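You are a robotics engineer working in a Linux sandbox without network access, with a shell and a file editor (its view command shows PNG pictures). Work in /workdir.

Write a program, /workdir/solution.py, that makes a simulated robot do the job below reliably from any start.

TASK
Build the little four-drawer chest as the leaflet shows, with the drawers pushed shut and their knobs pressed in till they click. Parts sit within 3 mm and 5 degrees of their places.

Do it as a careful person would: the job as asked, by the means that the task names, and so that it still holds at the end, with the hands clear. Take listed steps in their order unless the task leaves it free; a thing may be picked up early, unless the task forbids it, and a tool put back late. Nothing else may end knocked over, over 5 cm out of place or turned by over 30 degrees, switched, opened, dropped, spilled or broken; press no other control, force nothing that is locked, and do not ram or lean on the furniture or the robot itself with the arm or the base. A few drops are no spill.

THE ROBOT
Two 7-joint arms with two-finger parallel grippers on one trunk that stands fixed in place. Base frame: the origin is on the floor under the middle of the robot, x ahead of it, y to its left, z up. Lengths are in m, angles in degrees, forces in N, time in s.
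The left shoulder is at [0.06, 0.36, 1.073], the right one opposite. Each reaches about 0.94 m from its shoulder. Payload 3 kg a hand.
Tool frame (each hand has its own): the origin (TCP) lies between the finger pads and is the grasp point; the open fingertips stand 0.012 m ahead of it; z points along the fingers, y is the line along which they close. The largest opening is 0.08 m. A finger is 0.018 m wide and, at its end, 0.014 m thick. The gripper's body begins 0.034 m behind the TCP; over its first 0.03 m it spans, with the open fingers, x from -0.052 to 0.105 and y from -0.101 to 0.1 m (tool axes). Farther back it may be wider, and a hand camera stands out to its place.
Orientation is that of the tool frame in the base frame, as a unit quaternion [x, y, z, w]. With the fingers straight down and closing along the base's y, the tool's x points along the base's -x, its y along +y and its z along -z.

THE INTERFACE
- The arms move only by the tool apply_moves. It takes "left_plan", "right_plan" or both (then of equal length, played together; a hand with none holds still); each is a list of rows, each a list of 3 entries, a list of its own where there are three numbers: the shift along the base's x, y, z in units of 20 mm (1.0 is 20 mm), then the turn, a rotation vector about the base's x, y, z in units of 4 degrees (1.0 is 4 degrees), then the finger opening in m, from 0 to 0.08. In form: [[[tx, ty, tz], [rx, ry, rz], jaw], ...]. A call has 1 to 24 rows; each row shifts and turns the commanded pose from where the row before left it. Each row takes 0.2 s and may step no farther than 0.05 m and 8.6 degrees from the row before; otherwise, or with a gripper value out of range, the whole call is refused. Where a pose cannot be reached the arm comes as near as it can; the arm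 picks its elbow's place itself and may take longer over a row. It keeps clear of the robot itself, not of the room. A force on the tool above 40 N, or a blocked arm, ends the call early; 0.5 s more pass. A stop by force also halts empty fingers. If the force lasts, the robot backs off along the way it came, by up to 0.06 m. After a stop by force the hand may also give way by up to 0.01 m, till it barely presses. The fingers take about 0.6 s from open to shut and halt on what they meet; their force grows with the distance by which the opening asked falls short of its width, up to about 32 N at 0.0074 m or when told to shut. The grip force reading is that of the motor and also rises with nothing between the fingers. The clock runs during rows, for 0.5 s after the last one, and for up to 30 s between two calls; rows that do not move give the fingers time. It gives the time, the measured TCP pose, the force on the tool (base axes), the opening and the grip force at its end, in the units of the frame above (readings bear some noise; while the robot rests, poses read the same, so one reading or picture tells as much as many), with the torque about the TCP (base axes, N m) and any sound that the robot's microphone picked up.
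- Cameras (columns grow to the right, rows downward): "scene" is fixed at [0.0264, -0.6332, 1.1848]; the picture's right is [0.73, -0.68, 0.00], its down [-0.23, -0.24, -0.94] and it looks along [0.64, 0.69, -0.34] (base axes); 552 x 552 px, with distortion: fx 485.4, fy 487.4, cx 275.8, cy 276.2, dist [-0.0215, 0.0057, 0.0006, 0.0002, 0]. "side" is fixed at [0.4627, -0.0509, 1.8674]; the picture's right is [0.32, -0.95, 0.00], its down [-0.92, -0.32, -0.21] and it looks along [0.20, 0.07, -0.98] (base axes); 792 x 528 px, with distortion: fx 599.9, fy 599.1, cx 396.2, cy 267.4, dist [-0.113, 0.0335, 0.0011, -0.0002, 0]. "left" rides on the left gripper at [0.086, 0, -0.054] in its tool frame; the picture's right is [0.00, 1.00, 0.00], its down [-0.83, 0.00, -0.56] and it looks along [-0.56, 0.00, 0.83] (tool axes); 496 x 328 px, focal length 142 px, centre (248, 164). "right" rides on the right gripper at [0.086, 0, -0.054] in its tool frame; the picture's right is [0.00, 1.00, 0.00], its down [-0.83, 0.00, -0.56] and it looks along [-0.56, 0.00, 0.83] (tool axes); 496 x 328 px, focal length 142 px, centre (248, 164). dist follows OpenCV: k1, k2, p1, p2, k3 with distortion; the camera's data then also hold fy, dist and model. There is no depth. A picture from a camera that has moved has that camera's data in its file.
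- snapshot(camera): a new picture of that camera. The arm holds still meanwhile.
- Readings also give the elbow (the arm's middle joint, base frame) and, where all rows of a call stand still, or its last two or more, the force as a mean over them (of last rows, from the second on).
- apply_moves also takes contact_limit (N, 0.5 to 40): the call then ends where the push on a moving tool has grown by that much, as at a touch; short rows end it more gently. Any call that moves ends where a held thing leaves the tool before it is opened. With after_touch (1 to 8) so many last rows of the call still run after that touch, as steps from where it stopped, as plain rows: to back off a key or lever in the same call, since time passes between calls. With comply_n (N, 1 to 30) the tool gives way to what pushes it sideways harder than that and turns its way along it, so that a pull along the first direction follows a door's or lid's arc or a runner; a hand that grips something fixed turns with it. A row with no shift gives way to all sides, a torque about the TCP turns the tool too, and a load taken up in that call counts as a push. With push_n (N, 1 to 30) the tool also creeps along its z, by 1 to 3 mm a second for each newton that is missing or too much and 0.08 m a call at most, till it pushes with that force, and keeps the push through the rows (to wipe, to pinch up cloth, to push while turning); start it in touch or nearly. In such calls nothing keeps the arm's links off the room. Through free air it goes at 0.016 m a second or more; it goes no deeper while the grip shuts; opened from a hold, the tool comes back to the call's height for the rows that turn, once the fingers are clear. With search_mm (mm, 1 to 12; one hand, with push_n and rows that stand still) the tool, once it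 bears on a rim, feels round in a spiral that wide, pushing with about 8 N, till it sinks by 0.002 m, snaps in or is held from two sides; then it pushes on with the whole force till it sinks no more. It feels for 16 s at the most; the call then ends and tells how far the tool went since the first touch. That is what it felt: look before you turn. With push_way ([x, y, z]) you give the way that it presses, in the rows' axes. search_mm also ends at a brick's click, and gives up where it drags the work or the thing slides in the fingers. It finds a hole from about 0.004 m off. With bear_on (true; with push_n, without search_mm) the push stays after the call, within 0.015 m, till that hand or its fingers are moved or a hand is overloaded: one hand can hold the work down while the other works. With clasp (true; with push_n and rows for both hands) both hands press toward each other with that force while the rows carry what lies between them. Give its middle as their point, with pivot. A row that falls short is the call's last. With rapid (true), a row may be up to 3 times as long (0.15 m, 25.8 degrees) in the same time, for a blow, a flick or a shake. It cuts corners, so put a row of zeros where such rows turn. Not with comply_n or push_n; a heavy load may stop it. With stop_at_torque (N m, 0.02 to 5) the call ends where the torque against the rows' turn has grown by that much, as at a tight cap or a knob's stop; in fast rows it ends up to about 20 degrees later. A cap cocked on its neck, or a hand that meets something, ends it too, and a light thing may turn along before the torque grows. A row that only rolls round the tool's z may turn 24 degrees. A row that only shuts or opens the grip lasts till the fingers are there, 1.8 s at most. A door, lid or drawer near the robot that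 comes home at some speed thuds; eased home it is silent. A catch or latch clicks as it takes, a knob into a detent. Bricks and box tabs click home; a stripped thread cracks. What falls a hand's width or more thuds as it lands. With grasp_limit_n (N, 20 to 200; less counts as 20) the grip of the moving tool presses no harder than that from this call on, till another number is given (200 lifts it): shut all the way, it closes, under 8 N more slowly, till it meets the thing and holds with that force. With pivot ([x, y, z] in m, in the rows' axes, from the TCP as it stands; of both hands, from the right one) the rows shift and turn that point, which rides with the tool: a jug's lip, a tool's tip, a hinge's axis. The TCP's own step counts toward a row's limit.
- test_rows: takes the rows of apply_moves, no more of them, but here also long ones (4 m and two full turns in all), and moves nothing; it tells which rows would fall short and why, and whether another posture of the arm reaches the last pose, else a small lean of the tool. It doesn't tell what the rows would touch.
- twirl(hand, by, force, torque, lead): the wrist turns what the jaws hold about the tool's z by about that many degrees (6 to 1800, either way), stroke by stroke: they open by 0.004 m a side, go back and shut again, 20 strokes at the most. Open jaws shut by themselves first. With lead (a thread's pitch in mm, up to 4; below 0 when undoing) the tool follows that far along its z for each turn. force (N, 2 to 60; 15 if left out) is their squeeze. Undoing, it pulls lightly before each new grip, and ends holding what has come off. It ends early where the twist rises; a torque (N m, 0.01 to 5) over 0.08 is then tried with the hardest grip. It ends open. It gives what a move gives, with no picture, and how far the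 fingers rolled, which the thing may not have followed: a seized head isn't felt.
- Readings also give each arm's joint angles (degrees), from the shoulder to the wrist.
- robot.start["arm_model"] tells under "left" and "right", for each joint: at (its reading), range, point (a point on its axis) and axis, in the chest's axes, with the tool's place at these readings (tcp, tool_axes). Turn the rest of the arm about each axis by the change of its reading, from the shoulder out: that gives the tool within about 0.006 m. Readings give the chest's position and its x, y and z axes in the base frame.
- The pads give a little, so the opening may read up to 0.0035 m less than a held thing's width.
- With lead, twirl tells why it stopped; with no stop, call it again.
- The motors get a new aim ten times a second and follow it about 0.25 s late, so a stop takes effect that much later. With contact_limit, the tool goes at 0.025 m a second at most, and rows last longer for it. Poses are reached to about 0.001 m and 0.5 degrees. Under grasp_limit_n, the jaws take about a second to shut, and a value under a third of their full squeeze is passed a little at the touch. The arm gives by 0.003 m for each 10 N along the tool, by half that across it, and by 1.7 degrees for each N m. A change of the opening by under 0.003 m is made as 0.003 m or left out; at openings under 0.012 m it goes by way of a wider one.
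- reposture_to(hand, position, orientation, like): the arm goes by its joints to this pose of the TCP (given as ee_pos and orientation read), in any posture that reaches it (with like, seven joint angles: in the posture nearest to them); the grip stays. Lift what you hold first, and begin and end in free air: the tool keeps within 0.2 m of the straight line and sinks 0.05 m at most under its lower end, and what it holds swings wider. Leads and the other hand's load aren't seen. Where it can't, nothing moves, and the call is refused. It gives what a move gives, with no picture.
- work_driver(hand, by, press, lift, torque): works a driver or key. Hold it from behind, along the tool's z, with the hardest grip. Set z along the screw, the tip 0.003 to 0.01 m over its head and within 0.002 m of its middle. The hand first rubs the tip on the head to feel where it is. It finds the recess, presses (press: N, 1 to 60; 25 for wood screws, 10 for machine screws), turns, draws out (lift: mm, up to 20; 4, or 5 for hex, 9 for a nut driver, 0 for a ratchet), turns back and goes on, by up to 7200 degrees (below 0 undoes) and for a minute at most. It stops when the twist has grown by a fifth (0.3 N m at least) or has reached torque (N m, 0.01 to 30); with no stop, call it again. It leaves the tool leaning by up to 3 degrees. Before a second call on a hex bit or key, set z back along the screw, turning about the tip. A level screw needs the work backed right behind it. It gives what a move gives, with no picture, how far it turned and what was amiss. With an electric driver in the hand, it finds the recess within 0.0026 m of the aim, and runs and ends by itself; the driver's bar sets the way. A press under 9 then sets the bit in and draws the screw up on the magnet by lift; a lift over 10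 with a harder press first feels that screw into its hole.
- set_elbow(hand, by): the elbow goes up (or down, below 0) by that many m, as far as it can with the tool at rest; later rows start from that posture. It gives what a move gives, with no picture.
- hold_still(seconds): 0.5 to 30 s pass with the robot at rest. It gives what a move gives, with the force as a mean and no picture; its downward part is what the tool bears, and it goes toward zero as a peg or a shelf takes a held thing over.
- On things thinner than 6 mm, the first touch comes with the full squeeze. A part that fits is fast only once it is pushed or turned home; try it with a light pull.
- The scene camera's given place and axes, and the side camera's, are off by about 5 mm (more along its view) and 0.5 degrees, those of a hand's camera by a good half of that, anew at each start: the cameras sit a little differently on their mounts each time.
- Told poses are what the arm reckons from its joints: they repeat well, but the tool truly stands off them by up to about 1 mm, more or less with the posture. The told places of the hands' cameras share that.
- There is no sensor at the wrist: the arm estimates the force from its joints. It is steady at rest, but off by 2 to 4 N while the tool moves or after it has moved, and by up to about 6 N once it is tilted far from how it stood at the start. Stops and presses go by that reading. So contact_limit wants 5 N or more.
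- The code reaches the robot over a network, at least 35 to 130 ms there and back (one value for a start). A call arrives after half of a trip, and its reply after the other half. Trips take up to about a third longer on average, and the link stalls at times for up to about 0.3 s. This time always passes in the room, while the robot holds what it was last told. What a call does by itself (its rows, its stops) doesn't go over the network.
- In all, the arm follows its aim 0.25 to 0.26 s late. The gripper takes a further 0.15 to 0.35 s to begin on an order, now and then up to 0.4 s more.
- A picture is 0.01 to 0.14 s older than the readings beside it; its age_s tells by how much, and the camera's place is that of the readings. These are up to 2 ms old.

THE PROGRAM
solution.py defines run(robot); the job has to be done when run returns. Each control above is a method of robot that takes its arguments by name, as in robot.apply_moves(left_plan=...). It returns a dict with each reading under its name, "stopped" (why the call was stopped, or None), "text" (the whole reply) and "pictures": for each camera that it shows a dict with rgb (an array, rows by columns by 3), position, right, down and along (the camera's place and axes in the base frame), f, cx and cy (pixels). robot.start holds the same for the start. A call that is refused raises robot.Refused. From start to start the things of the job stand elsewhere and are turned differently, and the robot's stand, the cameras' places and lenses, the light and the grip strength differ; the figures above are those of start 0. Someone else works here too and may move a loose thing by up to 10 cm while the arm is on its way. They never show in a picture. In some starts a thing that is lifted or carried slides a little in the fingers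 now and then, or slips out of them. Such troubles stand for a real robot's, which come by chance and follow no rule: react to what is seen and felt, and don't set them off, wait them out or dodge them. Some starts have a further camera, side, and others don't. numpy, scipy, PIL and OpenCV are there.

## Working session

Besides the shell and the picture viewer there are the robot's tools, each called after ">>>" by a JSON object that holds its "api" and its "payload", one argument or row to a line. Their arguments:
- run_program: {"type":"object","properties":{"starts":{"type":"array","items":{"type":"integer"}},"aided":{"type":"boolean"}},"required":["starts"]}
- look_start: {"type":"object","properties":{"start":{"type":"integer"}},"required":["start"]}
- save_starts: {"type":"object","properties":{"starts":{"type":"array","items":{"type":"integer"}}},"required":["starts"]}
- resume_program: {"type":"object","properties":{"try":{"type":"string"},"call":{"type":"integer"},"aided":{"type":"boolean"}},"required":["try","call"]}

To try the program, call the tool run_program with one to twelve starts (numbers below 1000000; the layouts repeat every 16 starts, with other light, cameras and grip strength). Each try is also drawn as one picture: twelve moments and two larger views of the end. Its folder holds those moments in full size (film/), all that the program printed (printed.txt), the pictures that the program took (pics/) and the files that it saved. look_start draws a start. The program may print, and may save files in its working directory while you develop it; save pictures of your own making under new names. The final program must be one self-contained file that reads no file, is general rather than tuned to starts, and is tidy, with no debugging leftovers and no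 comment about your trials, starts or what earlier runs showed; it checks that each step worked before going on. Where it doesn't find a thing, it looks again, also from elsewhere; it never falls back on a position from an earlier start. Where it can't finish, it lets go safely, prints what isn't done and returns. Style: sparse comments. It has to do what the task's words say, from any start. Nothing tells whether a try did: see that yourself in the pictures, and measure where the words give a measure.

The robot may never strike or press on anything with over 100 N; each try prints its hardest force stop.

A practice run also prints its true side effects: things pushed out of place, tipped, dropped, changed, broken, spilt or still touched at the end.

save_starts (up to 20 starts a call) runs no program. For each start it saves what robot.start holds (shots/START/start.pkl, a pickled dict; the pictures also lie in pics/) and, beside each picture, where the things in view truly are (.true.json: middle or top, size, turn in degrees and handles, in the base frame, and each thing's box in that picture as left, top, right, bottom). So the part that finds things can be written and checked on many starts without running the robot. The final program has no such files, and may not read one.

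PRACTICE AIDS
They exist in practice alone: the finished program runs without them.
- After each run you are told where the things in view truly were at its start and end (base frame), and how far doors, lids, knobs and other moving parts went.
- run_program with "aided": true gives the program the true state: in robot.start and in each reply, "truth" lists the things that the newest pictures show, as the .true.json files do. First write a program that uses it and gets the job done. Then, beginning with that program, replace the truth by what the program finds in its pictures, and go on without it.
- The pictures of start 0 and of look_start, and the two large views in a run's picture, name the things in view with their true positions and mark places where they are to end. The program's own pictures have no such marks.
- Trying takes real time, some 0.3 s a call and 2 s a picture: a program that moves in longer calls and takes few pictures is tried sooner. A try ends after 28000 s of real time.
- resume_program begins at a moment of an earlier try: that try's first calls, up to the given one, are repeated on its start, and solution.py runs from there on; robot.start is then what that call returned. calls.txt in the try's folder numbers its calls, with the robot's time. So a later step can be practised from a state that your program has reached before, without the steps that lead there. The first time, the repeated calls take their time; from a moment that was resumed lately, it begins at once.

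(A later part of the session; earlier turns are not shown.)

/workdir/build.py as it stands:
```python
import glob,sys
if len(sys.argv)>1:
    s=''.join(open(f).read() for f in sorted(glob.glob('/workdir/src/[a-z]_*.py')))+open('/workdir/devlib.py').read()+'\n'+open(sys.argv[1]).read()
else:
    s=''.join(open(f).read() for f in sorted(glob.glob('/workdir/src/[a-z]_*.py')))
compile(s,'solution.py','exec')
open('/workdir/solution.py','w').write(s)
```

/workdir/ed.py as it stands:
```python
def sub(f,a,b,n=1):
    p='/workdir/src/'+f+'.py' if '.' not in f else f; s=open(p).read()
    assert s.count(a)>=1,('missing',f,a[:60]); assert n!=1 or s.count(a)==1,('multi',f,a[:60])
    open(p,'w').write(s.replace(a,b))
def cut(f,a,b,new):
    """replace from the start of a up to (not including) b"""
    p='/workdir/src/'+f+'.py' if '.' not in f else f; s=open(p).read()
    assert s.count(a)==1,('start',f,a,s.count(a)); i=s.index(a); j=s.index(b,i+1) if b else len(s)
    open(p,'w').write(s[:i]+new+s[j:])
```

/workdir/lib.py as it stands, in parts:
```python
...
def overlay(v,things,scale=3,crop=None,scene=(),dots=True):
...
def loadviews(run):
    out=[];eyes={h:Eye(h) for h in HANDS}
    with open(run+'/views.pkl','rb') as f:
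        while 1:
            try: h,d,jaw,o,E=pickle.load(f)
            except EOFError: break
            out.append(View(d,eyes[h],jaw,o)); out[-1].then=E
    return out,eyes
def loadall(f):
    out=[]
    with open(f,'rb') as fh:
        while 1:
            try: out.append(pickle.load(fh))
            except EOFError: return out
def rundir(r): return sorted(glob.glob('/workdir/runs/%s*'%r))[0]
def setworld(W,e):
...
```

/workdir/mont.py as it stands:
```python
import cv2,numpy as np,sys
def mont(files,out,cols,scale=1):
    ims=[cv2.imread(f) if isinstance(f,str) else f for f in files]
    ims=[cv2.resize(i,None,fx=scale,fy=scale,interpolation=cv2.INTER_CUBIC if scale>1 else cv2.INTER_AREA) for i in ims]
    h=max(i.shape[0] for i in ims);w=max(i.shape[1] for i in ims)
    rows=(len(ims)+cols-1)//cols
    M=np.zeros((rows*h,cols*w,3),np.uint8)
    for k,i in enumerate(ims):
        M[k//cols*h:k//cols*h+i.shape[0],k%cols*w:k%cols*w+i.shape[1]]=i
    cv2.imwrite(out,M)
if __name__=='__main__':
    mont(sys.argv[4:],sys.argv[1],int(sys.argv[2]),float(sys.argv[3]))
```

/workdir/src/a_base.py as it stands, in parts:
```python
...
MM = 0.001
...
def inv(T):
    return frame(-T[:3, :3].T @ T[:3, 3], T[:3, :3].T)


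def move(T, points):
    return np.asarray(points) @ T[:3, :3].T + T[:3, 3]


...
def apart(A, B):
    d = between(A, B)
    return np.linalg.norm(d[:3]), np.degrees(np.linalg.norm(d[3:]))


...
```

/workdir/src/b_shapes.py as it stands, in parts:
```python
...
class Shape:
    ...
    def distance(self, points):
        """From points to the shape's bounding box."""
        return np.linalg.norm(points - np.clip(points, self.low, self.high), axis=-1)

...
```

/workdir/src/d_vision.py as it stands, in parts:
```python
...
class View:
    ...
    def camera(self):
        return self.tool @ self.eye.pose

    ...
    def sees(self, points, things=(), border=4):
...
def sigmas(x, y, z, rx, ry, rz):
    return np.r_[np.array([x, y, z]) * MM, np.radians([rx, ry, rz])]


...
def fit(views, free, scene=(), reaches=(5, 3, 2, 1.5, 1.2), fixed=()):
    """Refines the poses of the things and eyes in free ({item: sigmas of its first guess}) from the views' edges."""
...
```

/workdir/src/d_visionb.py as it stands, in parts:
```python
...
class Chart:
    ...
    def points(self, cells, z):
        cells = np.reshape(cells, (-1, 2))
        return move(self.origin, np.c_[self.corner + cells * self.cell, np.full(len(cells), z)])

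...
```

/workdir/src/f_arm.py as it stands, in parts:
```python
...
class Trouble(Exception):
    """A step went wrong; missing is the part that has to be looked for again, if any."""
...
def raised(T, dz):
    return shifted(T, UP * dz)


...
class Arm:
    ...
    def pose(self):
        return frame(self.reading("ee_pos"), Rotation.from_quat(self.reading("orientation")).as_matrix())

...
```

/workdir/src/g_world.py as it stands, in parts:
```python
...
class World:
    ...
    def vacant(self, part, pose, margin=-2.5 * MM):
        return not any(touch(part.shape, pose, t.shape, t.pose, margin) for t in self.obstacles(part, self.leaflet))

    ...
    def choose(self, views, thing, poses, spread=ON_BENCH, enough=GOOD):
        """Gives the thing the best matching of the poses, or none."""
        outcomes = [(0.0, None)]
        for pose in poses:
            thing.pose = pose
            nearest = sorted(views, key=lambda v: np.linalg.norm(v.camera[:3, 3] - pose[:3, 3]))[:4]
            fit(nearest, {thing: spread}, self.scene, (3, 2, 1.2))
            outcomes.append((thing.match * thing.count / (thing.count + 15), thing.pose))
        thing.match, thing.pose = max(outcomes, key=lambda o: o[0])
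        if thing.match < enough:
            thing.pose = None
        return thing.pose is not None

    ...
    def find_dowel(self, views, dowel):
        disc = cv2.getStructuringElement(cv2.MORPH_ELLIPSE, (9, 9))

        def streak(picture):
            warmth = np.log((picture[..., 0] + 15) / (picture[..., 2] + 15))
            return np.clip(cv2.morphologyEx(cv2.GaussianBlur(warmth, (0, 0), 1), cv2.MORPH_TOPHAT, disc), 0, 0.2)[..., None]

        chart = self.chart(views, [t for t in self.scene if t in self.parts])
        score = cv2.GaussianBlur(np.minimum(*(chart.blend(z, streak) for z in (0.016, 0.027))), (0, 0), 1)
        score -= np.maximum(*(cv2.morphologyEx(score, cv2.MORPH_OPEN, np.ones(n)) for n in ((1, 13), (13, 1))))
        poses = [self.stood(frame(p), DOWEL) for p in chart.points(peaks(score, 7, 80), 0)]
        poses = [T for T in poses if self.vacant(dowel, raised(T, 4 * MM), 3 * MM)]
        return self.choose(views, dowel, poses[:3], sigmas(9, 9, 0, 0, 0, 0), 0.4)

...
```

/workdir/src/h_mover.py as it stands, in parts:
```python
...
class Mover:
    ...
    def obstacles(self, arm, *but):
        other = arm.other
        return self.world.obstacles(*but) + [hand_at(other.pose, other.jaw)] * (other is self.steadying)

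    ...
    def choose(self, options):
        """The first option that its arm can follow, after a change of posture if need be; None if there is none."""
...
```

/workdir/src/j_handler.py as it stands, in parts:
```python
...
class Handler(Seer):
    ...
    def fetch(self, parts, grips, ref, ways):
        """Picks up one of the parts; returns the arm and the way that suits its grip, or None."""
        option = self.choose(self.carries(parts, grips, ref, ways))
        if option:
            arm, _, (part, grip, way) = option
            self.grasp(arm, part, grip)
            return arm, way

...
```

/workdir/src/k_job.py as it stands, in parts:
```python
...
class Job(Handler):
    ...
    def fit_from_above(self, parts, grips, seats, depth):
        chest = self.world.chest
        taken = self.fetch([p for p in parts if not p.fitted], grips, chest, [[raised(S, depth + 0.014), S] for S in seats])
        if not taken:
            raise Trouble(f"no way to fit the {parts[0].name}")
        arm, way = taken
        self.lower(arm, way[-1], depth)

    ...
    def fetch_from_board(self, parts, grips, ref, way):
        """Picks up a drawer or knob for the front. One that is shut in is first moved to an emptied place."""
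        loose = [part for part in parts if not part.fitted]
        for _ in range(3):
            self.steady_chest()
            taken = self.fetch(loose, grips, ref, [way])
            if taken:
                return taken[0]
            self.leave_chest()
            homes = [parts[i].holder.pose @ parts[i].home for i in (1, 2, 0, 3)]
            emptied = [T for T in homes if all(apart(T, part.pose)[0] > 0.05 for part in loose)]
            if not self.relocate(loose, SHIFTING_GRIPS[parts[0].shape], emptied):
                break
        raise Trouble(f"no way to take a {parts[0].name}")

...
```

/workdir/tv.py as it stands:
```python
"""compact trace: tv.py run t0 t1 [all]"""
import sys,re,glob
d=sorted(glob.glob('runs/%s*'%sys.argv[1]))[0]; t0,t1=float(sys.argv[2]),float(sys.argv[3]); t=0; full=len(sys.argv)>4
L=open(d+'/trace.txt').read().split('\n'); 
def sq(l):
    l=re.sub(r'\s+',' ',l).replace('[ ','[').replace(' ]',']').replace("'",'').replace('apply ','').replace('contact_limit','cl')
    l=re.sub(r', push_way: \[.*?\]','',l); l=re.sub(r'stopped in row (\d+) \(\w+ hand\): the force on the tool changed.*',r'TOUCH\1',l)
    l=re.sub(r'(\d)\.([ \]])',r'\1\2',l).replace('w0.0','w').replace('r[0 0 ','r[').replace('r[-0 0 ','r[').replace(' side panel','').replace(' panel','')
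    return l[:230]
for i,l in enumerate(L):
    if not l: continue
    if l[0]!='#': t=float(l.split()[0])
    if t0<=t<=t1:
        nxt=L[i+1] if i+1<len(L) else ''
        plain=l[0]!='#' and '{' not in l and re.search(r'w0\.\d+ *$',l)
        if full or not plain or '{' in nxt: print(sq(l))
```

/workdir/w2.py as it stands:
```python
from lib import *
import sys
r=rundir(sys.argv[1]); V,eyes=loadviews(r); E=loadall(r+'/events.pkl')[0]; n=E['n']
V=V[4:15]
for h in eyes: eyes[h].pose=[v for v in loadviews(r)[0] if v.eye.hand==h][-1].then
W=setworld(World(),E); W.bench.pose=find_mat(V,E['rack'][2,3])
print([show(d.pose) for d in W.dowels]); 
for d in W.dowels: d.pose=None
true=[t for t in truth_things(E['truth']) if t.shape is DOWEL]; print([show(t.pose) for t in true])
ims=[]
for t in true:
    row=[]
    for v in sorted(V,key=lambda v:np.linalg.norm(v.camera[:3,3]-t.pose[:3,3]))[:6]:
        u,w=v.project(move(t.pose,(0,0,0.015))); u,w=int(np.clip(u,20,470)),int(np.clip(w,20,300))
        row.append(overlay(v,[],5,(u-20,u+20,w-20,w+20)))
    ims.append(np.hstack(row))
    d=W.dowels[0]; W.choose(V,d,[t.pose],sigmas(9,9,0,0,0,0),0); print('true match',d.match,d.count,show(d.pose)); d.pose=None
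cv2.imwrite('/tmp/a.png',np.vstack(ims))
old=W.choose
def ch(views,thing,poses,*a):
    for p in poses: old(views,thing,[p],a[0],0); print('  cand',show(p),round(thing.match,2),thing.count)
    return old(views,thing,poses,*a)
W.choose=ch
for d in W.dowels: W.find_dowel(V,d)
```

```bash
cd /workdir; python3 - <<'E'
from ed import *
sub('g_world','''        poses = [T for T in poses if self.vacant(dowel, raised(T, 4 * MM), 3 * MM)]
        return self.choose(views, dowel, poses[:3], sigmas(9, 9, 0, 0, 0, 0), 0.4)''','''        others = [part for part in self.obstacles(dowel) if part in self.parts]
        poses = [T for T in poses if self.vacant(dowel, raised(T, 4 * MM), -3 * MM)
                 and all(part.shape.distance((inv(part.pose) @ T)[:3, 3]) > 6 * MM for part in others)]
        return self.choose(views, dowel, poses[:6], sigmas(4, 4, 0, 0, 0, 0), 0.45)''')
sub('g_world','''            nearest = sorted(views, key=lambda v: np.linalg.norm(v.camera[:3, 3] - pose[:3, 3]))[:4]
            fit(nearest, {thing: spread}, self.scene, (3, 2, 1.2))''','''            points, others = move(pose, thing.shape.points[::7]), [t for t in self.scene if t is not thing]
            best = sorted(views, key=lambda v: -v.sees(points, others).sum() / apart(v.camera, pose)[0] ** 2)[:4]
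            fit(best, {thing: spread}, self.scene, (3, 2, 1.2))''')
sub('k_job','''        taken = self.fetch([p for p in parts if not p.fitted], grips, chest, [[raised(S, depth + 0.014), S] for S in seats])
        if not taken:
            raise Trouble(f"no way to fit the {parts[0].name}")''','''        loose = [part for part in parts if not part.fitted]
        taken = self.fetch(loose, grips, chest, [[raised(S, depth + 0.018), S] for S in seats])
        if not taken:
            raise Trouble(f"no way to fit the {parts[0].name}", min(loose, key=lambda part: part.match))''')
E
python3 w2.py 023; python3 w2.py 021 2>&1 | tail -3; python3 build.py x0.py
```

```text
['[644.26 187.2  747.21] r[ 0.  0. -0.]', '[ 752.   -302.2   747.21] r[0. 0. 0.]']
['[738. 230. 749.] r[  0.   0. -51.]', '[643. 185. 749.] r[ 0.  0. 33.]']
true match 0.7564544191761754 125 [737.76 230.61 749.  ] r[  0.  -0. -51.]
true match 0.5837050672971659 80 [643.04 184.6  749.  ] r[ 0. -0. 33.]
  cand [738.56 229.48 747.21] r[0. 0. 0.] 0.83 166
  cand [644.62 187.36 747.21] r[0. 0. 0.] 0.62 103
  cand [ 887.41 -420.33  738.21] r[0. 0. 0.] 0.5 187
  cand [ 899.43 -434.31  738.21] r[0. 0. 0.] 0.35 188
  cand [ 753.26 -304.5   747.21] r[0. 0. 0.] 0.48 57
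  cand [ 903.34 -368.31  738.21] r[0. 0. 0.] 0.34 183
  cand [644.62 187.36 747.21] r[0. 0. 0.] 0.62 103
  cand [ 887.41 -420.33  738.21] r[0. 0. 0.] 0.5 187
  cand [ 899.43 -434.31  738.21] r[0. 0. 0.] 0.35 188
  cand [ 753.26 -304.5   747.21] r[0. 0. 0.] 0.48 57
  cand [ 903.34 -368.31  738.21] r[0. 0. 0.] 0.34 183
  cand [540.34 397.22 738.21] r[0. 0. 0.] 0.28 67
    with open(f,'rb') as fh:
         ~~~~^^^^^^^^
FileNotFoundError: [Errno 2] No such file or directory: '/workdir/runs/021_start0/events.pkl'
```

>>> {"api": "run_program", "payload": {
  "starts": [0],
  "aided": true
}}

```text
start 0: the program ran to its end; ended at 758 s after 602 calls; force stops 0; side effects: cc top is still touched; picture: runs/024_start0/film.png
truly, at the start (base frame, m): chest plinth middle [0.708, 0.043, 0.751], turned 106.0 degrees; left side panel middle [0.637, 0.421, 0.801], turned -92.0 degrees; right side panel middle [0.632, 0.297, 0.801], turned -92.0 degrees; middle panel middle [0.632, 0.359, 0.801], turned -92.0 degrees; back panel middle [0.641, 0.218, 0.797], turned -2.0 degrees; dowel middle [0.738, 0.23, 0.764], turned -51.0 degrees; dowel middle [0.643, 0.185, 0.764], turned 33.0 degrees; chest top middle [0.83, 0.371, 0.768], turned 32.0 degrees; small drawer middle [0.782, -0.121, 0.771], turned -90.0 degrees; small drawer middle [0.782, -0.194, 0.771], turned -90.0 degrees; small drawer middle [0.782, -0.267, 0.771], turned -90.0 degrees; small drawer middle [0.782, -0.34, 0.771], turned -90.0 degrees; drawer knob middle [0.656, -0.12, 0.758], turned -90.0 degrees; drawer knob middle [0.656, -0.193, 0.758], turned -90.0 degrees; drawer knob middle [0.656, -0.266, 0.758], turned -90.0 degrees; drawer knob middle [0.656, -0.339, 0.758],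 turned -90.0 degrees
truly, at the end (base frame, m): chest plinth middle [0.688, 0.071, 0.751], turned -87.0 degrees; left side panel middle [0.688, 0.135, 0.806], turned -87.0 degrees; right side panel middle [0.703, 0.002, 0.811], turned -87.0 degrees; middle panel middle [0.684, 0.07, 0.806], turned -87.0 degrees; back panel middle [0.741, 0.074, 0.81], turned -81.0 degrees; dowel middle [0.685, 0.138, 0.859], turned -141.0 degrees; dowel middle [0.649, 0.049, 0.766], turned 63.0 degrees; chest top middle [0.358, 0.391, 1.075], turned 0.0 degrees; small drawer middle [0.782, -0.121, 0.771], turned -90.0 degrees; small drawer middle [0.782, -0.194, 0.771], turned -90.0 degrees; small drawer middle [0.782, -0.267, 0.771], turned -90.0 degrees; small drawer middle [0.782, -0.34, 0.771], turned -90.0 degrees; drawer knob middle [0.656, -0.12, 0.758], turned -90.0 degrees; drawer knob middle [0.656, -0.193, 0.758], turned -90.0 degrees; drawer knob middle [0.656, -0.266, 0.758], turned -90.0 degrees; drawer knob middle [0.656, -0.339, 0.758], turned -90.0 degrees
trouble: the plinth is not where it was
g_p174 pan203 pan247 pan276 pan303 dow330 trouble: the dowel does not go into its seat
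trouble: the dowel does not go into its seat
dow499 trouble: the top does not go into its seat
trouble: the top does not go into its seat
trouble: the chest has been moved
trouble: the chest has been moved
trouble: the chest has been moved
Not finished: the chest has been moved - not fitted: top, drawer, drawer, drawer, drawer, knob, knob, knob, knob
```

```bash
cd /workdir; python3 tv.py 024 60 400 | cut -c1-135 | grep -v "^# held.*\(left\|middle\|back\)" | awk 'NR<=100'
```

```text
109.1 l n22 [401.1 348.6 1086.2] r[179.4 2.3 -175] F[0.4 1.2 0.4] w800 the left forearm leant on something, up to 63 N | hardest press 
114.1 r n22 [715.3 -150 909.5] r[179.9 0.2 -179.8] F[-0.7 -1.5 1.1] w800 hardest press of base, trunk or arm so far: 55 N
116.8 l n6 [372.6 377.3 1089.1] r[179.9 0.9 -178.6] F[2.7 1 -2] w800 the left forearm leant on something, up to 48 N | hardest press of
120.0 r n13 [744.9 -139.5 909.2] r[179.9 -0.1 -110] F[0.9 -1 1.2] w800 hardest press of base, trunk or arm so far: 55 N
123.2 r n13 [775.4 -249.2 909.4] r[-180 14.9 -179.6] F[-0.3 -0.8 0] w800 hardest press of base, trunk or arm so far: 55 N
126.5 r n13 [745.6 -289.5 910.3] r[179.9 0.2 110.4] F[0.8 -1.7 0.8] w800 hardest press of base, trunk or arm so far: 55 N
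# # bring_plinth
131.1 r n15 [724.5 -21.5 830.7] r[-179.7 30.2 106.4] F[-1 -0.1 1.6] w602 hardest press of base, trunk or arm so far: 55 N
# sight v26 plinth m0.52 [707.7 42.7 738.7] r[106.1] TRUE[0.3 0.3 1.3]
133.1 r n6 [723 -21.3 790.6] r[179.9 30.1 106.1] F[-1.3 0.1 1.2] w602 hardest press of base, trunk or arm so far: 55 N
# sight v27 plinth m0.65 [707 42.7 738.9] r[106.1] TRUE[1 0.3 1.1]
134.1 r n1 [722.5 -21.5 779.3] r[179.8 29.9 106.1] F[-2.5 -0.6 0.5] w602 hardest press of base, trunk or arm so far: 55 N
135.5 r n3 {cl: 6} [722.1 -21.5 771.7] r[180 30 106.3] F[-2.1 -1.2 0.7] w602 hardest press of base, trunk or arm so far: 55 N | TOUCH3
136.7 r n3 {push_n: 8} [722.5 -21.3 771.5] r[179.9 30.1 106.1] F[-5.3 -3.3 9.1] w602 hardest press of base, trunk or arm so far: 55 N
142.0 r n24 {push_n: 8} [766.8 19.8 771.3] r[-179.9 30.4 163.1] F[-4 -0.1 9.2] w602 hardest press of base, trunk or arm so far: 55 N
147.3 r n24 {push_n: 8} [756.3 85 771.4] r[-179.7 30.4 -137.3] F[-1.2 0 8.5] w602 hardest press of base, trunk or arm so far: 55 N
152.7 r n24 {push_n: 8} [695.2 120.1 771.7] r[-179.3 30.2 -89.9] F[3.3 -6.1 8.4] w602 hardest press of base, trunk or arm so far: 55 N
153.8 r n3 {push_n: 8} [684.5 132.8 771.8] r[-179.4 30.3 -89.9] F[0.1 -2.6 9.5] w602 hardest press of base, trunk or arm so far: 55 N
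155.2 r n4 [682.7 132.5 817.1] r[-179.7 29.8 -90.1] F[0.4 -1.5 1.5] w602 hardest press of base, trunk or arm so far: 55 N
# TROUBLE the plinth is not where it was
# sight v28 plinth m0.42 [681.5 66.9 739.4] r[-90.2] TRUE[-1.5 -0.9 0.6]
161.0 r n24 [379.4 -356.1 1089] r[178.4 1.9 -174.6] F[-0.2 -0.1 0.9] w602 hardest press of base, trunk or arm so far: 55 N
162.1 r n3 [359.2 -388.8 1089.4] r[179.8 0.3 -179.7] F[-0.7 -1.2 1] w602 hardest press of base, trunk or arm so far: 55 N
167.4 l n22 [681.4 67 899.8] r[-179.8 10.1 120.6] F[2.5 -1.4 1.7] w800 hardest press of base, trunk or arm so far: 55 N
170.7 l n13 [680.9 66.6 899.6] r[179.9 10.2 -179.8] F[2 -0.3 -0.7] w800 hardest press of base, trunk or arm so far: 55 N
173.9 l n13 [681.3 66.6 899.8] r[179.8 10 -119.8] F[1.4 2.3 -1.3] w800 hardest press of base, trunk or arm so far: 55 N
# # fit_panel
178.8 l n13 [637.3 422.4 895.1] r[179.8 0.1 177.6] F[1.9 1.3 0.1] w320 hardest press of base, trunk or arm so far: 55 N
# sight v32 left m0.85 [637.8 423 748.4] r[-92.3] TRUE[-0.7 1 0.6]
180.4 l n5 [637.9 422.4 874.2] r[179.8 0.1 177.7] F[1.7 -1.5 0.4] w320 hardest press of base, trunk or arm so far: 55 N
# sight v33 left m0.92 [637.6 423 748.5] r[-92.3] TRUE[-0.4 1 0.5]
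182.6 l n8 {cl: 6} [637.5 422.3 837.9] r[179.8 0.1 177.7] F[0.7 -0.5 0] w320 hardest press of base, trunk or arm so far: 55 N
183.8 l n1 [637.5 422.3 838] r[179.8 0.1 177.7] F[-0.2 -0.7 1.4] w122 hardest press of base, trunk or arm so far: 55 N
184.7 l n2 [637.5 422.3 838] r[179.8 0.1 177.7] F[0.5 -0.4 0.1] w122 hardest press of base, trunk or arm so far: 55 N
186.2 l n5 [637.7 422.1 850.1] r[179.8 0.1 177.7] F[0.8 -0.7 -1.6] w122 hardest press of base, trunk or arm so far: 55 N
191.8 l n24 [684.3 132.8 888.9] r[-179.7 -0.1 178.9] F[2.2 0.3 -1.8] w122 hardest press of base, trunk or arm so far: 55 N
192.9 l n3 [684.7 132.8 868.7] r[-179.8 -0.1 178.9] F[0.4 0.4 0.3] w122 hardest press of base, trunk or arm so far: 55 N
# sight v34 plinth m0.70 [680.1 65.8 739.3] r[0 -0 -91.3] TRUE[-0.1 0.2 0.7]
194.9 l n5 [684.7 132.7 860.2] r[-179.8 -0.1 178.9] F[-0.6 -0.7 0.1] w122 hardest press of base, trunk or arm so far: 55 N
# sight v35 plinth m0.88 [680.3 65.9 739.2] r[0 -0 -91.3] TRUE[-0.3 0.1 0.8]
196.0 l n2 {cl: 6} [685.5 134 851.9] r[-179.8 -0.1 178.9] F[0.5 0.8 0.9] w122 hardest press of base, trunk or arm so far: 55 N
197.4 l n4 {cl: 6} [685.3 133.8 842.8] r[-179.8 -0.1 178.9] F[1.9 -0.7 0.7] w122 hardest press of base, trunk or arm so far: 55 N | TOU
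198.5 l n3 {push_n: 10} [685.6 133.6 842.8] r[-179.8 0.1 178.9] F[-0.5 -0.7 9.4] w122 hardest press of base, trunk or arm so far: 55 N
# sight v36 plinth m0.83 [680.9 65.7 739.1] r[0 -0 -91.3] TRUE[0.1 0.3 0.9]
200.9 l n1 [685.6 133.7 842.8] r[-179.8 0.2 178.9] F[2.3 -0.5 0.4] w320 hardest press of base, trunk or arm so far: 55 N
201.7 l n1 [685.6 133.6 842.7] r[-179.8 0.2 178.9] F[2.3 -0.4 0.4] w320 hardest press of base, trunk or arm so far: 55 N
203.0 l n4 [684.9 133.1 878.8] r[179.8 -0.2 178.9] F[2.3 -0.7 -2.2] w320 hardest press of base, trunk or arm so far: 55 N
# # fit_panel
205.3 l n8 [632.9 293.5 894.3] r[-179.8 0.1 177.9] F[1.3 -0.9 -0.1] w320 hardest press of base, trunk or arm so far: 55 N
# sight v37 right m0.91 [632 293.5 748.4] r[-92.3] TRUE[-0.1 0.5 0.6]
206.1 l n1 [632.2 294 874.1] r[-179.9 0 177.8] F[2.1 0.1 1.2] w320 hardest press of base, trunk or arm so far: 55 N
# sight v38 right m0.88 [632.5 293.2 748.3] r[-92.4] TRUE[-0.6 0.8 0.7]
208.3 l n8 {cl: 6} [633 293.4 838.1] r[-179.8 0 177.4] F[0.8 0.1 -1.9] w320 hardest press of base, trunk or arm so far: 55 N
209.5 l n1 [633 293.5 838.1] r[-179.8 0.1 177.4] F[1 0.1 -1.9] w122 hardest press of base, trunk or arm so far: 55 N
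210.4 l n2 [632.9 293.5 838.1] r[-179.8 0 177.4] F[1 0.3 -1.8] w122 hardest press of base, trunk or arm so far: 55 N
211.9 l n5 [632.7 293.4 849.8] r[-179.8 0 177.4] F[1.5 -0.7 -1.4] w122 hardest press of base, trunk or arm so far: 55 N
217.5 l n24 [683.7 -1.6 888.3] r[179.9 -0 178.5] F[0.8 -0.7 -2.5] w122 hardest press of base, trunk or arm so far: 55 N
218.7 l n3 [683.5 -1.5 868.7] r[179.9 -0 178.5] F[2.7 -0.1 -2.9] w122 hardest press of base, trunk or arm so far: 55 N
# held v39 right m0.85 off [-0 1 0.4] r[0.8 0 -0.1] TRUE[-1.1 1 0.8]
# sight v39 plinth m0.79 [681.2 65.9 739.5] r[0 -0 -91.2] TRUE[-0.2 0.1 0.5]
219.9 l n1 [682.7 -1.4 860.2] r[-180 -0.7 179] F[0.8 0.1 -1.6] w122 hardest press of base, trunk or arm so far: 55 N
# held v40 right m0.81 off [-0.1 0.3 0.4] r[0.5 0.1 -0.1] TRUE[-1.5 0.9 0.2]
# sight v40 plinth m0.82 [681.7 66 739.5] r[0 -0 -90.9] TRUE[-0.7 -0 0.5]
221.2 l n1 [684.2 -1.2 861.3] r[-180 -0.7 179] F[1.2 0.6 -2] w122 hardest press of base, trunk or arm so far: 55 N
# held v41 right m0.74 off [-0.1 -0.5 0.4] r[0.1 0.1 -0.1] TRUE[-0.3 0.3 0.1]
# sight v41 plinth m0.79 [681.3 66.1 739.7] r[0 -0 -91.2] TRUE[-0.3 -0.1 0.3]
222.4 l n1 [683.5 -1.5 861] r[-180 -0.1 179] F[2.3 -0.2 -1.4] w122 hardest press of base, trunk or arm so far: 55 N
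# held v42 right m0.85 off [-0.1 -0.8 0.4] r[0 0.1 -0.1] TRUE[0 0.9 0.3]
# sight v42 plinth m0.78 [681.6 65.7 739.6] r[0 -0 -91] TRUE[-0.6 0.3 0.4]
223.7 l n2 {cl: 6} [684.6 -1.4 853] r[180 0 179.1] F[2.4 0.9 -1.1] w122 hardest press of base, trunk or arm so far: 55 N
224.7 l n4 {cl: 6} [685 -1.6 851] r[180 0 179.1] F[1.4 1.9 -0.8] w122 hardest press of base, trunk or arm so far: 55 N | TOUCH2
225.9 l n3 {push_n: 10} [685.1 -1.9 850.8] r[179.9 0.2 179] F[-3 4 10.8] w122 hardest press of base, trunk or arm so far: 55 N
242.6 l n2 {push_n: 10, search_mm: 3} [685.1 -1.6 844.7] r[-179.9 -0.5 -178.4] F[2.4 -2 3.4] w122 the left tool went since the first to
# held v43 right m0.91 off [-0.1 4.4 0.3] r[2.5 0.1 -0.1] TRUE[-1.2 0.9 0.8]
# sight v43 plinth m0.78 [683.6 65.4 739.6] r[0 -0 -88.2] TRUE[-0.6 0.6 0.4]
245.1 l n1 [685 -1.6 844.6] r[-179.9 -0.5 -178.4] F[0.8 -1.3 -2.5] w320 hardest press of base, trunk or arm so far: 55 N
245.8 l n1 [685 -1.6 844.7] r[-179.9 -0.5 -178.4] F[0.8 -1.3 -2.6] w320 hardest press of base, trunk or arm so far: 55 N
247.2 l n4 [684.9 -1 881.1] r[180 -0.5 -177.9] F[2.8 0 -1.4] w320 hardest press of base, trunk or arm so far: 55 N
# # fit_panel
250.5 l n13 [632.1 358.9 894.8] r[-179.8 0.3 178.1] F[1.7 -0.5 -2.2] w320 hardest press of base, trunk or arm so far: 55 N
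# sight v44 middle m0.96 [632.1 358.5 748.4] r[-92.4] TRUE[-0.1 0.5 0.6]
252.1 l n5 [632.1 358.4 874.7] r[-179.9 0.3 177.6] F[0.4 -0.4 -1.2] w320 hardest press of base, trunk or arm so far: 55 N
# sight v45 middle m0.89 [632.9 358.5 748.4] r[-92.3] TRUE[-0.9 0.5 0.6]
254.3 l n8 {cl: 6} [632.8 358.5 838.3] r[-179.9 0.3 177.6] F[4.8 1.3 1] w320 hardest press of base, trunk or arm so far: 55 N
255.5 l n1 [632.9 358.5 838.4] r[-179.9 0.2 177.5] F[5.1 1.4 0.9] w122 hardest press of base, trunk or arm so far: 55 N
256.4 l n2 [632.9 358.5 838.4] r[-179.9 0.2 177.5] F[5.1 1.5 0.9] w122 hardest press of base, trunk or arm so far: 55 N
257.9 l n5 [632.6 357.7 850.7] r[-179.9 0.2 177.5] F[3.3 0.1 -2.7] w122 hardest press of base, trunk or arm so far: 55 N
263.6 l n24 [679.4 65.2 889.5] r[179.8 0.1 -178.1] F[-1.3 -1.4 -1.9] w122 hardest press of base, trunk or arm so far: 55 N
264.8 l n3 [679.2 65.4 870] r[179.8 0.1 -178.1] F[-0.2 -0.3 -2] w122 hardest press of base, trunk or arm so far: 55 N
# sight v46 plinth m0.78 [683.7 65.3 739.5] r[-0 -0 -88.2] TRUE[-0.7 0.7 0.5]
266.9 l n5 [681.2 65.3 861.4] r[-179.9 0.3 -178.1] F[0.2 -1.7 -0.9] w122 hardest press of base, trunk or arm so far: 55 N
# sight v47 plinth m0.77 [683.9 65.5 739.5] r[-88.3] TRUE[-0.9 0.5 0.5]
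268.4 l n2 {cl: 6} [681 65.1 853.4] r[-179.9 0.3 -178.1] F[1.5 0.5 0.7] w122 hardest press of base, trunk or arm so far: 55 N
269.9 l n4 {cl: 6} [681.4 65.5 843.4] r[-179.9 0.3 -178.1] F[2.2 -1.3 -0.9] w122 hardest press of base, trunk or arm so far: 55 N | TOU
271.1 l n3 {push_n: 10} [681.5 65.5 843.4] r[-179.9 0.3 -178.1] F[-2.5 0.3 10.9] w122 hardest press of base, trunk or arm so far: 55 N
# sight v48 plinth m0.78 [683.7 65.2 739.6] r[-88.2] TRUE[-0.7 0.8 0.4]
273.6 l n1 [681.4 65.4 843.4] r[-179.9 0.3 -178.1] F[1.7 -1.8 -2.3] w320 hardest press of base, trunk or arm so far: 55 N
274.4 l n1 [681.5 65.4 843.4] r[-179.9 0.3 -178.1] F[1.7 -1.8 -2.3] w320 hardest press of base, trunk or arm so far: 55 N
275.7 l n4 [681.5 65.7 877.5] r[-179.9 0.3 -178.1] F[0.2 0.7 -0.9] w320 hardest press of base, trunk or arm so far: 55 N
# # fit_panel
```

```bash
cd /workdir; python3 - <<'E'
from ed import *
sub('tv.py',"    if not l: continue\n","    if not l: continue\n    l=re.sub(r'(\\| )?hardest press of base[^|]*(\\| )?','',l)\n")
sub('tv.py',"    return l[:230]","    l=re.sub(r'the \\w+ tool went since the first touch: ','went',l).replace('push_n','p').replace('search_mm','S').replace('r[0 -0 ','r[').replace('r[-0 -0 ','r[').replace(' TRUE',' T').replace('# sight','#S').replace('# held','#H')\n    return l[:150]")
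E
python3 tv.py 024 0 110 all | cut -c1-130 | awk '{print}' | sed -n '5,32p'; grep -n "leant" runs/024*/trace.txt | cut -c1-20 | tr '\n' ' '; python3 tv.py 024 290 375 | grep -v "n2 {cl" | cut -c1-120
```

```text
17.2 r n3 [360.3 -389.6 1091.5] r[-179.9 -0.1 -179.8] F[-0.2 -1.9 1.5] w800 
20.4 l n13 [683.2 319.7 951.4] r[-179.9 0.1 -180] F[1.7 -0.2 -0.4] w800 
23.9 l n14 [714 249.6 950.9] r[-180 0 110.4] F[1.6 -1.6 -1.2] w800 
28.9 l n22 [714.3 349.6 951.8] r[179.8 -0 -110] F[0.5 -0.6 -0.5] w800 
29.6 l n1 [712.9 349.8 950.7] r[179.8 -0 -109.5] F[1.3 0 -0.3] w800 
33.1 l n14 [762.5 299.7 950.9] r[179.8 20 -179.6] F[1.8 -1.5 -1.2] w800 
35.7 l n10 [674.2 79.8 950.8] r[-179.8 0.2 -179.7] F[1.8 -0.3 -0.5] w800 
38.8 l n12 [744.7 49.9 931.7] r[-179.7 15 130.4] F[2.4 -1.2 0.7] w800 
43.0 l n18 [744.6 30.1 930.9] r[-180 15 -129.9] F[3 -0.7 -2] w800 
48.1 l n22 [359.4 391 1090.8] r[180 -0.2 -179.9] F[1.9 -1.4 -1.5] w800 
52.9 r n21 [716.1 -150.5 910.5] r[180 -0.1 -179.8] F[0 -1.2 1.1] w800 
56.1 r n13 [745.1 -139.9 911.5] r[179.7 0.1 -109.7] F[-0.6 -0.4 0.3] w800 
59.5 r n14 [775.1 -249.7 910.5] r[-179.7 15.1 -179.9] F[-0.5 0.7 0.6] w800 
62.8 r n13 [745.4 -290.5 911.2] r[-180 -0.3 110.4] F[-1.4 -0.9 0.7] w800 
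76.2 r n19 [359.7 -389.2 1089.5] r[179.9 0.2 -179.8] F[-0.3 -1.8 0.5] w800 
80.6 l n19 [683.3 320 948.4] r[179.9 0 -179.9] F[0.9 -1.1 1.8] w800 
83.9 l n13 [714.1 249.4 949.4] r[179.9 -0.2 110.4] F[2.4 -1 -2.2] w800 
88.9 l n22 [712.9 350 949.2] r[179.7 0.1 -109.8] F[1 1.3 -0.6] w800 
92.4 l n14 [763 299.5 949.8] r[-179.7 19.8 -179.8] F[2 0.3 -2.5] w800 
95.4 l n11 [673.8 79.4 948.9] r[-179.8 0.2 -179.7] F[3 -0.4 -1.5] w800 
98.5 l n12 [744 49.9 930] r[179.8 15.1 130.2] F[0.2 0.3 -1.2] w800 
102.7 l n18 [744 29.7 929.1] r[179.7 15 -129.9] F[1.1 -0.4 -0.9] w800 
109.1 l n22 [401.1 348.6 1086.2] r[179.4 2.3 -175] F[0.4 1.2 0.4] w800 the left forearm leant on something, up to 63 N stopped in 
27:109.1 l apply n22 29:116.8 l apply n6  #H v52 back m0.99 off [0.3 -0 0.1] r[0.1 0.3 -0.1] T[-0.3 0.2 -0.4]
#S v52 plinth m0.90 [684.4 65.5 739.6] r[-88.1] T[-1.4 0.5 0.4]
297.6 l n22 {cl: 6} [729.8 102 849.6] r[-180 0.3 91.9] F[-0.5 0.5 -1.4] w061 TOUCH22
298.7 l n3 {p: 10} [730.9 101.6 849.3] r[-180 0.2 91.9] F[-2.8 0.6 10.6] w061 
#H v53 back m0.97 off [0.3 -0.1 0.2] r[0.1 0.3 -0.1] T[-0.4 0.2 -0.1]
#S v53 plinth m0.74 [684.6 65.2 740.1] r[-88.2] T[-0.6 0.8 -0.1]
# # fit_dowel
#S v54 dowel m0.58 [738.1 230 747.7] r[0] T[-0.1 0 1.3]
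#S v55 dowel m0.77 [738.3 229.7 747.7] r[0] T[-0.3 0.3 1.3]
311.8 l n4 {cl: 6} [738.1 230 781.3] r[-180 0 -149.9] F[1.9 1.6 -0.2] w250 
#H v56 dowel m0.87 off [-0.2 -0 -1.1] r[0 -0.1 -0] T[-0.7 0.8 0.7]
#S v56 plinth m0.86 [684.1 65.2 739.7] r[-88.1] T[-0.1 0.8 0.3]
#H v57 dowel m0.97 off [-0.1 0.1 -1.1] r[0 -0.1 -0] T[-0.7 0.9 1.3]
#S v57 plinth m0.85 [684.1 65.1 739.6] r[-88.2] T[-0.1 0.9 0.4]
325.3 l n5 {cl: 6} [682 132.1 877] r[-180 0.2 121.6] F[2.1 -0.5 0.2] w070 TOUCH5
326.4 l n3 {p: 10} [682.1 131.9 877] r[179.9 0.4 121.6] F[1 -0.9 9.8] w070 
#H v58 dowel m0.79 off [-0.1 0.1 -1.1] r[0 -0.1 -0] T[-0.7 1.3 1]
#S v58 plinth m0.85 [684 65 739.6] r[-88.3] T[-0 1 0.4]
# # fit_dowel
#S v59 dowel m0.90 [643.6 184.3 747.8] r[0] T[-0.6 0.7 1.2]
#S v60 dowel m0.82 [643.1 181.9 747.7] r[10.2] T[-0.1 3.1 1.3]
#S v61 dowel m0.94 [643.4 183 747.7] r[2] T[-0.4 2 1.3]
338.5 l n4 {cl: 6} [643 183.3 781.2] r[179.8 20.3 100.2] F[0.9 -0.9 -3.3] w240 
#H v62 dowel m0.73 off [-0.2 10 4] r[-1.4 -0 0] T[-9.7 0.7 -3.1]
#S v62 plinth m0.77 [684.3 65.4 739.4] r[-88.2] T[-0.3 0.6 0.6]
#H v63 dowel m0.89 off [-0.1 6.3 3.1] r[-2 -0 0] T[-5.8 0.9 -2.1]
#S v63 plinth m0.78 [684.3 65.3 739.3] r[-88.1] T[-0.3 0.7 0.7]
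#H v64 dowel m0.90 off [-0.1 6.4 3.1] r[-2 -0 0] T[-5.9 0.9 -2.7]
#S v64 plinth m0.80 [684.6 65.1 739.5] r[-88.2] T[-0.6 0.9 0.5]
353.6 l n6 {cl: 6} [679.8 -3.6 890] r[179.9 18.1 1.5] F[3.1 0.2 -1.1] w067 TOUCH2
354.8 l n3 {p: 10} [679.9 -3.3 889.9] r[179.6 17.7 1.5] F[1.2 0.7 12.3] w067 
#H v65 dowel m0.96 off [-0.1 6.9 4.5] r[-0.6 -0 0] T[-6.3 0.6 -3.6]
#S v65 plinth m0.80 [684.6 65.1 739.3] r[-88.2] T[-0.6 0.9 0.7]
#H v66 dowel m0.89 off [-0.1 7 4.6] r[-0.5 -0 0] T[-6.6 0.7 -4]
#S v66 plinth m0.80 [684.3 65.5 739.4] r[-88.2] T[-0.3 0.5 0.6]
#H v67 dowel m0.82 off [-0.1 6.8 4.7] r[-0.6 -0 0] T[-6.5 0.3 -3.9]
#S v67 plinth m0.72 [684.4 65.4 739.2] r[-88.2] T[-0.4 0.6 0.8]
360.1 l n6 {cl: 6} [679.9 -2.4 889.8] r[-179.8 19.6 2] F[-0.3 -1.5 0] w067 TOUCH2
361.2 l n3 {p: 10} [680 -2.6 889.8] r[180 19.5 1.9] F[-1.6 -0.8 10.2] w067 
#H v68 dowel m0.72 off [-0.2 6.8 4.6] r[-0.6 -0 0] T[-7.1 -0 -3.5]
#S v68 plinth m0.68 [684.8 64.9 739.3] r[-88.2] T[-0.8 1.1 0.7]
#H v69 dowel m0.89 off [-0.1 6.5 4.7] r[-0.7 -0 0] T[-6.1 -0.2 -3.7]
#S v69 plinth m0.77 [684.5 65.4 739.2] r[-88.1] T[-0.5 0.6 0.8]
#H v70 dowel m0.68 off [-0.1 6.5 4.6] r[-0.7 -0 0] T[-5.8 -0.1 -3.4]
#S v70 plinth m0.82 [684.6 65.3 739.1] r[-88.1] T[-0.6 0.7 0.9]
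367.1 l n3 {p: 10} [681 -2.7 889.9] r[179.8 19.3 1.8] F[-0.9 -1.7 11.4] w067 
#H v71 dowel m0.86 off [-0.2 7.5 5.6] r[-0.6 -0 0] T[-7.2 -0 -4.2]
#S v71 plinth m0.74 [684.5 65 739.2] r[-88.2] T[-0.5 1 0.8]
#H v72 dowel m0.71 off [-0.2 7.4 5.4] r[-0.7 -0 0] T[-7.4 0.8 -4.4]
#S v72 plinth m0.73 [684.2 65.7 739.2] r[-88.1] T[-0.2 0.3 0.8]
#H v73 dowel m0.76 off [-0.2 7.2 5.7] r[-0.7 -0 0] T[-7.3 0.8 -4.9]
#S v73 plinth m0.73 [684.5 65.2 739.4] r[-88.3] T[-0.5 0.8 0.6]
373.9 l n3 {p: 10} [680.2 -2.7 889.5] r[179.8 19.1 2.3] F[0.9 0.6 10.8] w067 
#H v74 dowel m0.93 off [-0.1 7.2 5.8] r[-0.7 -0 0] T[-7.6 -0.2 -4.6]
#S v74 plinth m0.69 [684.4 65.2 739.4] r[-88.2] T[-0.4 0.8 0.6]
```

```bash
cd /workdir; cat > w3.py <<'E'
"""w3.py run scale crop(u0,u1,v0,v1) events(view numbers): shows before(left)/after(right) for held/sight events"""
from lib import *
import sys
r=rundir(sys.argv[1]); V,eyes=loadviews(r); E=loadall(r+'/events.pkl'); sc=float(sys.argv[2]); crop=eval(sys.argv[3]); ims=[]
for a in sys.argv[4:]:
    kind={'h':'held','s':'sight'}[a[0]]; mode=a[-1] if a[-1] in 'bn' else 'a'; n=int(a[1:].rstrip('bn'))
    e=[e for e in E if e['n']==n and e['kind']==kind][0]; W=setworld(World(),e); v=V[n]; v.eye.pose=e['eye']; t=W.parts[e['i']]
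    t.pose=e['before'] if mode=='b' else e['after']
    ims.append(overlay(v,[t],sc,crop,scene=W.scene,dots=mode!='n'))
cols=max(1,1300//ims[0].shape[1]); ims+=[ims[0]*0]*(-len(ims)%cols if len(ims)>cols else 0)
cv2.imwrite('/tmp/a.png',np.vstack([np.hstack(ims[i:i+cols]) for i in range(0,len(ims),cols)]))
E
python3 w3.py 024 4 "(224,272,165,265)" h62b h62 h62n h64 h70n h56; ls runs/024*/film
```

```text
00_0s.png
01_29s.png
02_72s.png
03_103s.png
04_131s.png
05_171s.png
06_255s.png
07_321s.png
08_400s.png
09_494s.png
10_675s.png
11_758s.png
```

View /tmp/a.png

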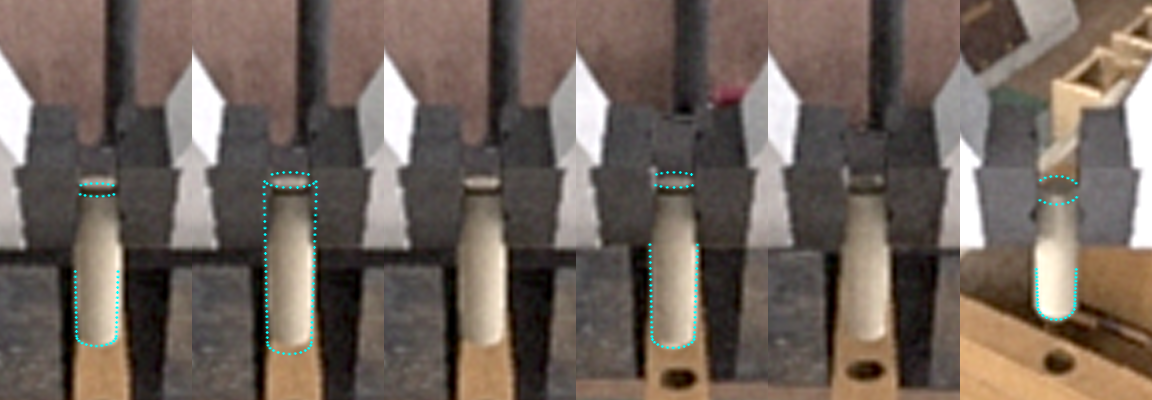

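```bash
cd /workdir; sed -n '27p;29p' runs/024*/trace.txt | cut -c100-400; grep -n "" runs/024*/calls.txt | sed -n '52,56p' | cut -c1-250; python3 - <<'E'
import cv2,numpy as np
r='/workdir/runs/024_start0/film/'
ims=[cv2.imread(r+f) for f in('03_103s.png','04_131s.png')]
cv2.imwrite('/tmp/a.png',(255*(np.hstack(ims)/255)**0.7).astype(np.uint8))
E
```

```text
orearm leant on something, up to 63 N | hardest press of base, trunk or arm so far: 55 N | stopped in row 20 (left hand): the arm was blocked; the commanded pose is now the measured one
 forearm leant on something, up to 48 N | hardest press of base, trunk or arm so far: 55 N | stopped in row 5 (left hand): the arm was blocked (forearm on something outside); the commanded pos
52:52 80.6 s apply_moves
53:53 80.7 s snapshot
54:54 80.7 s test_rows
55:55 83.9 s apply_moves
56:56 83.9 s snapshot
```

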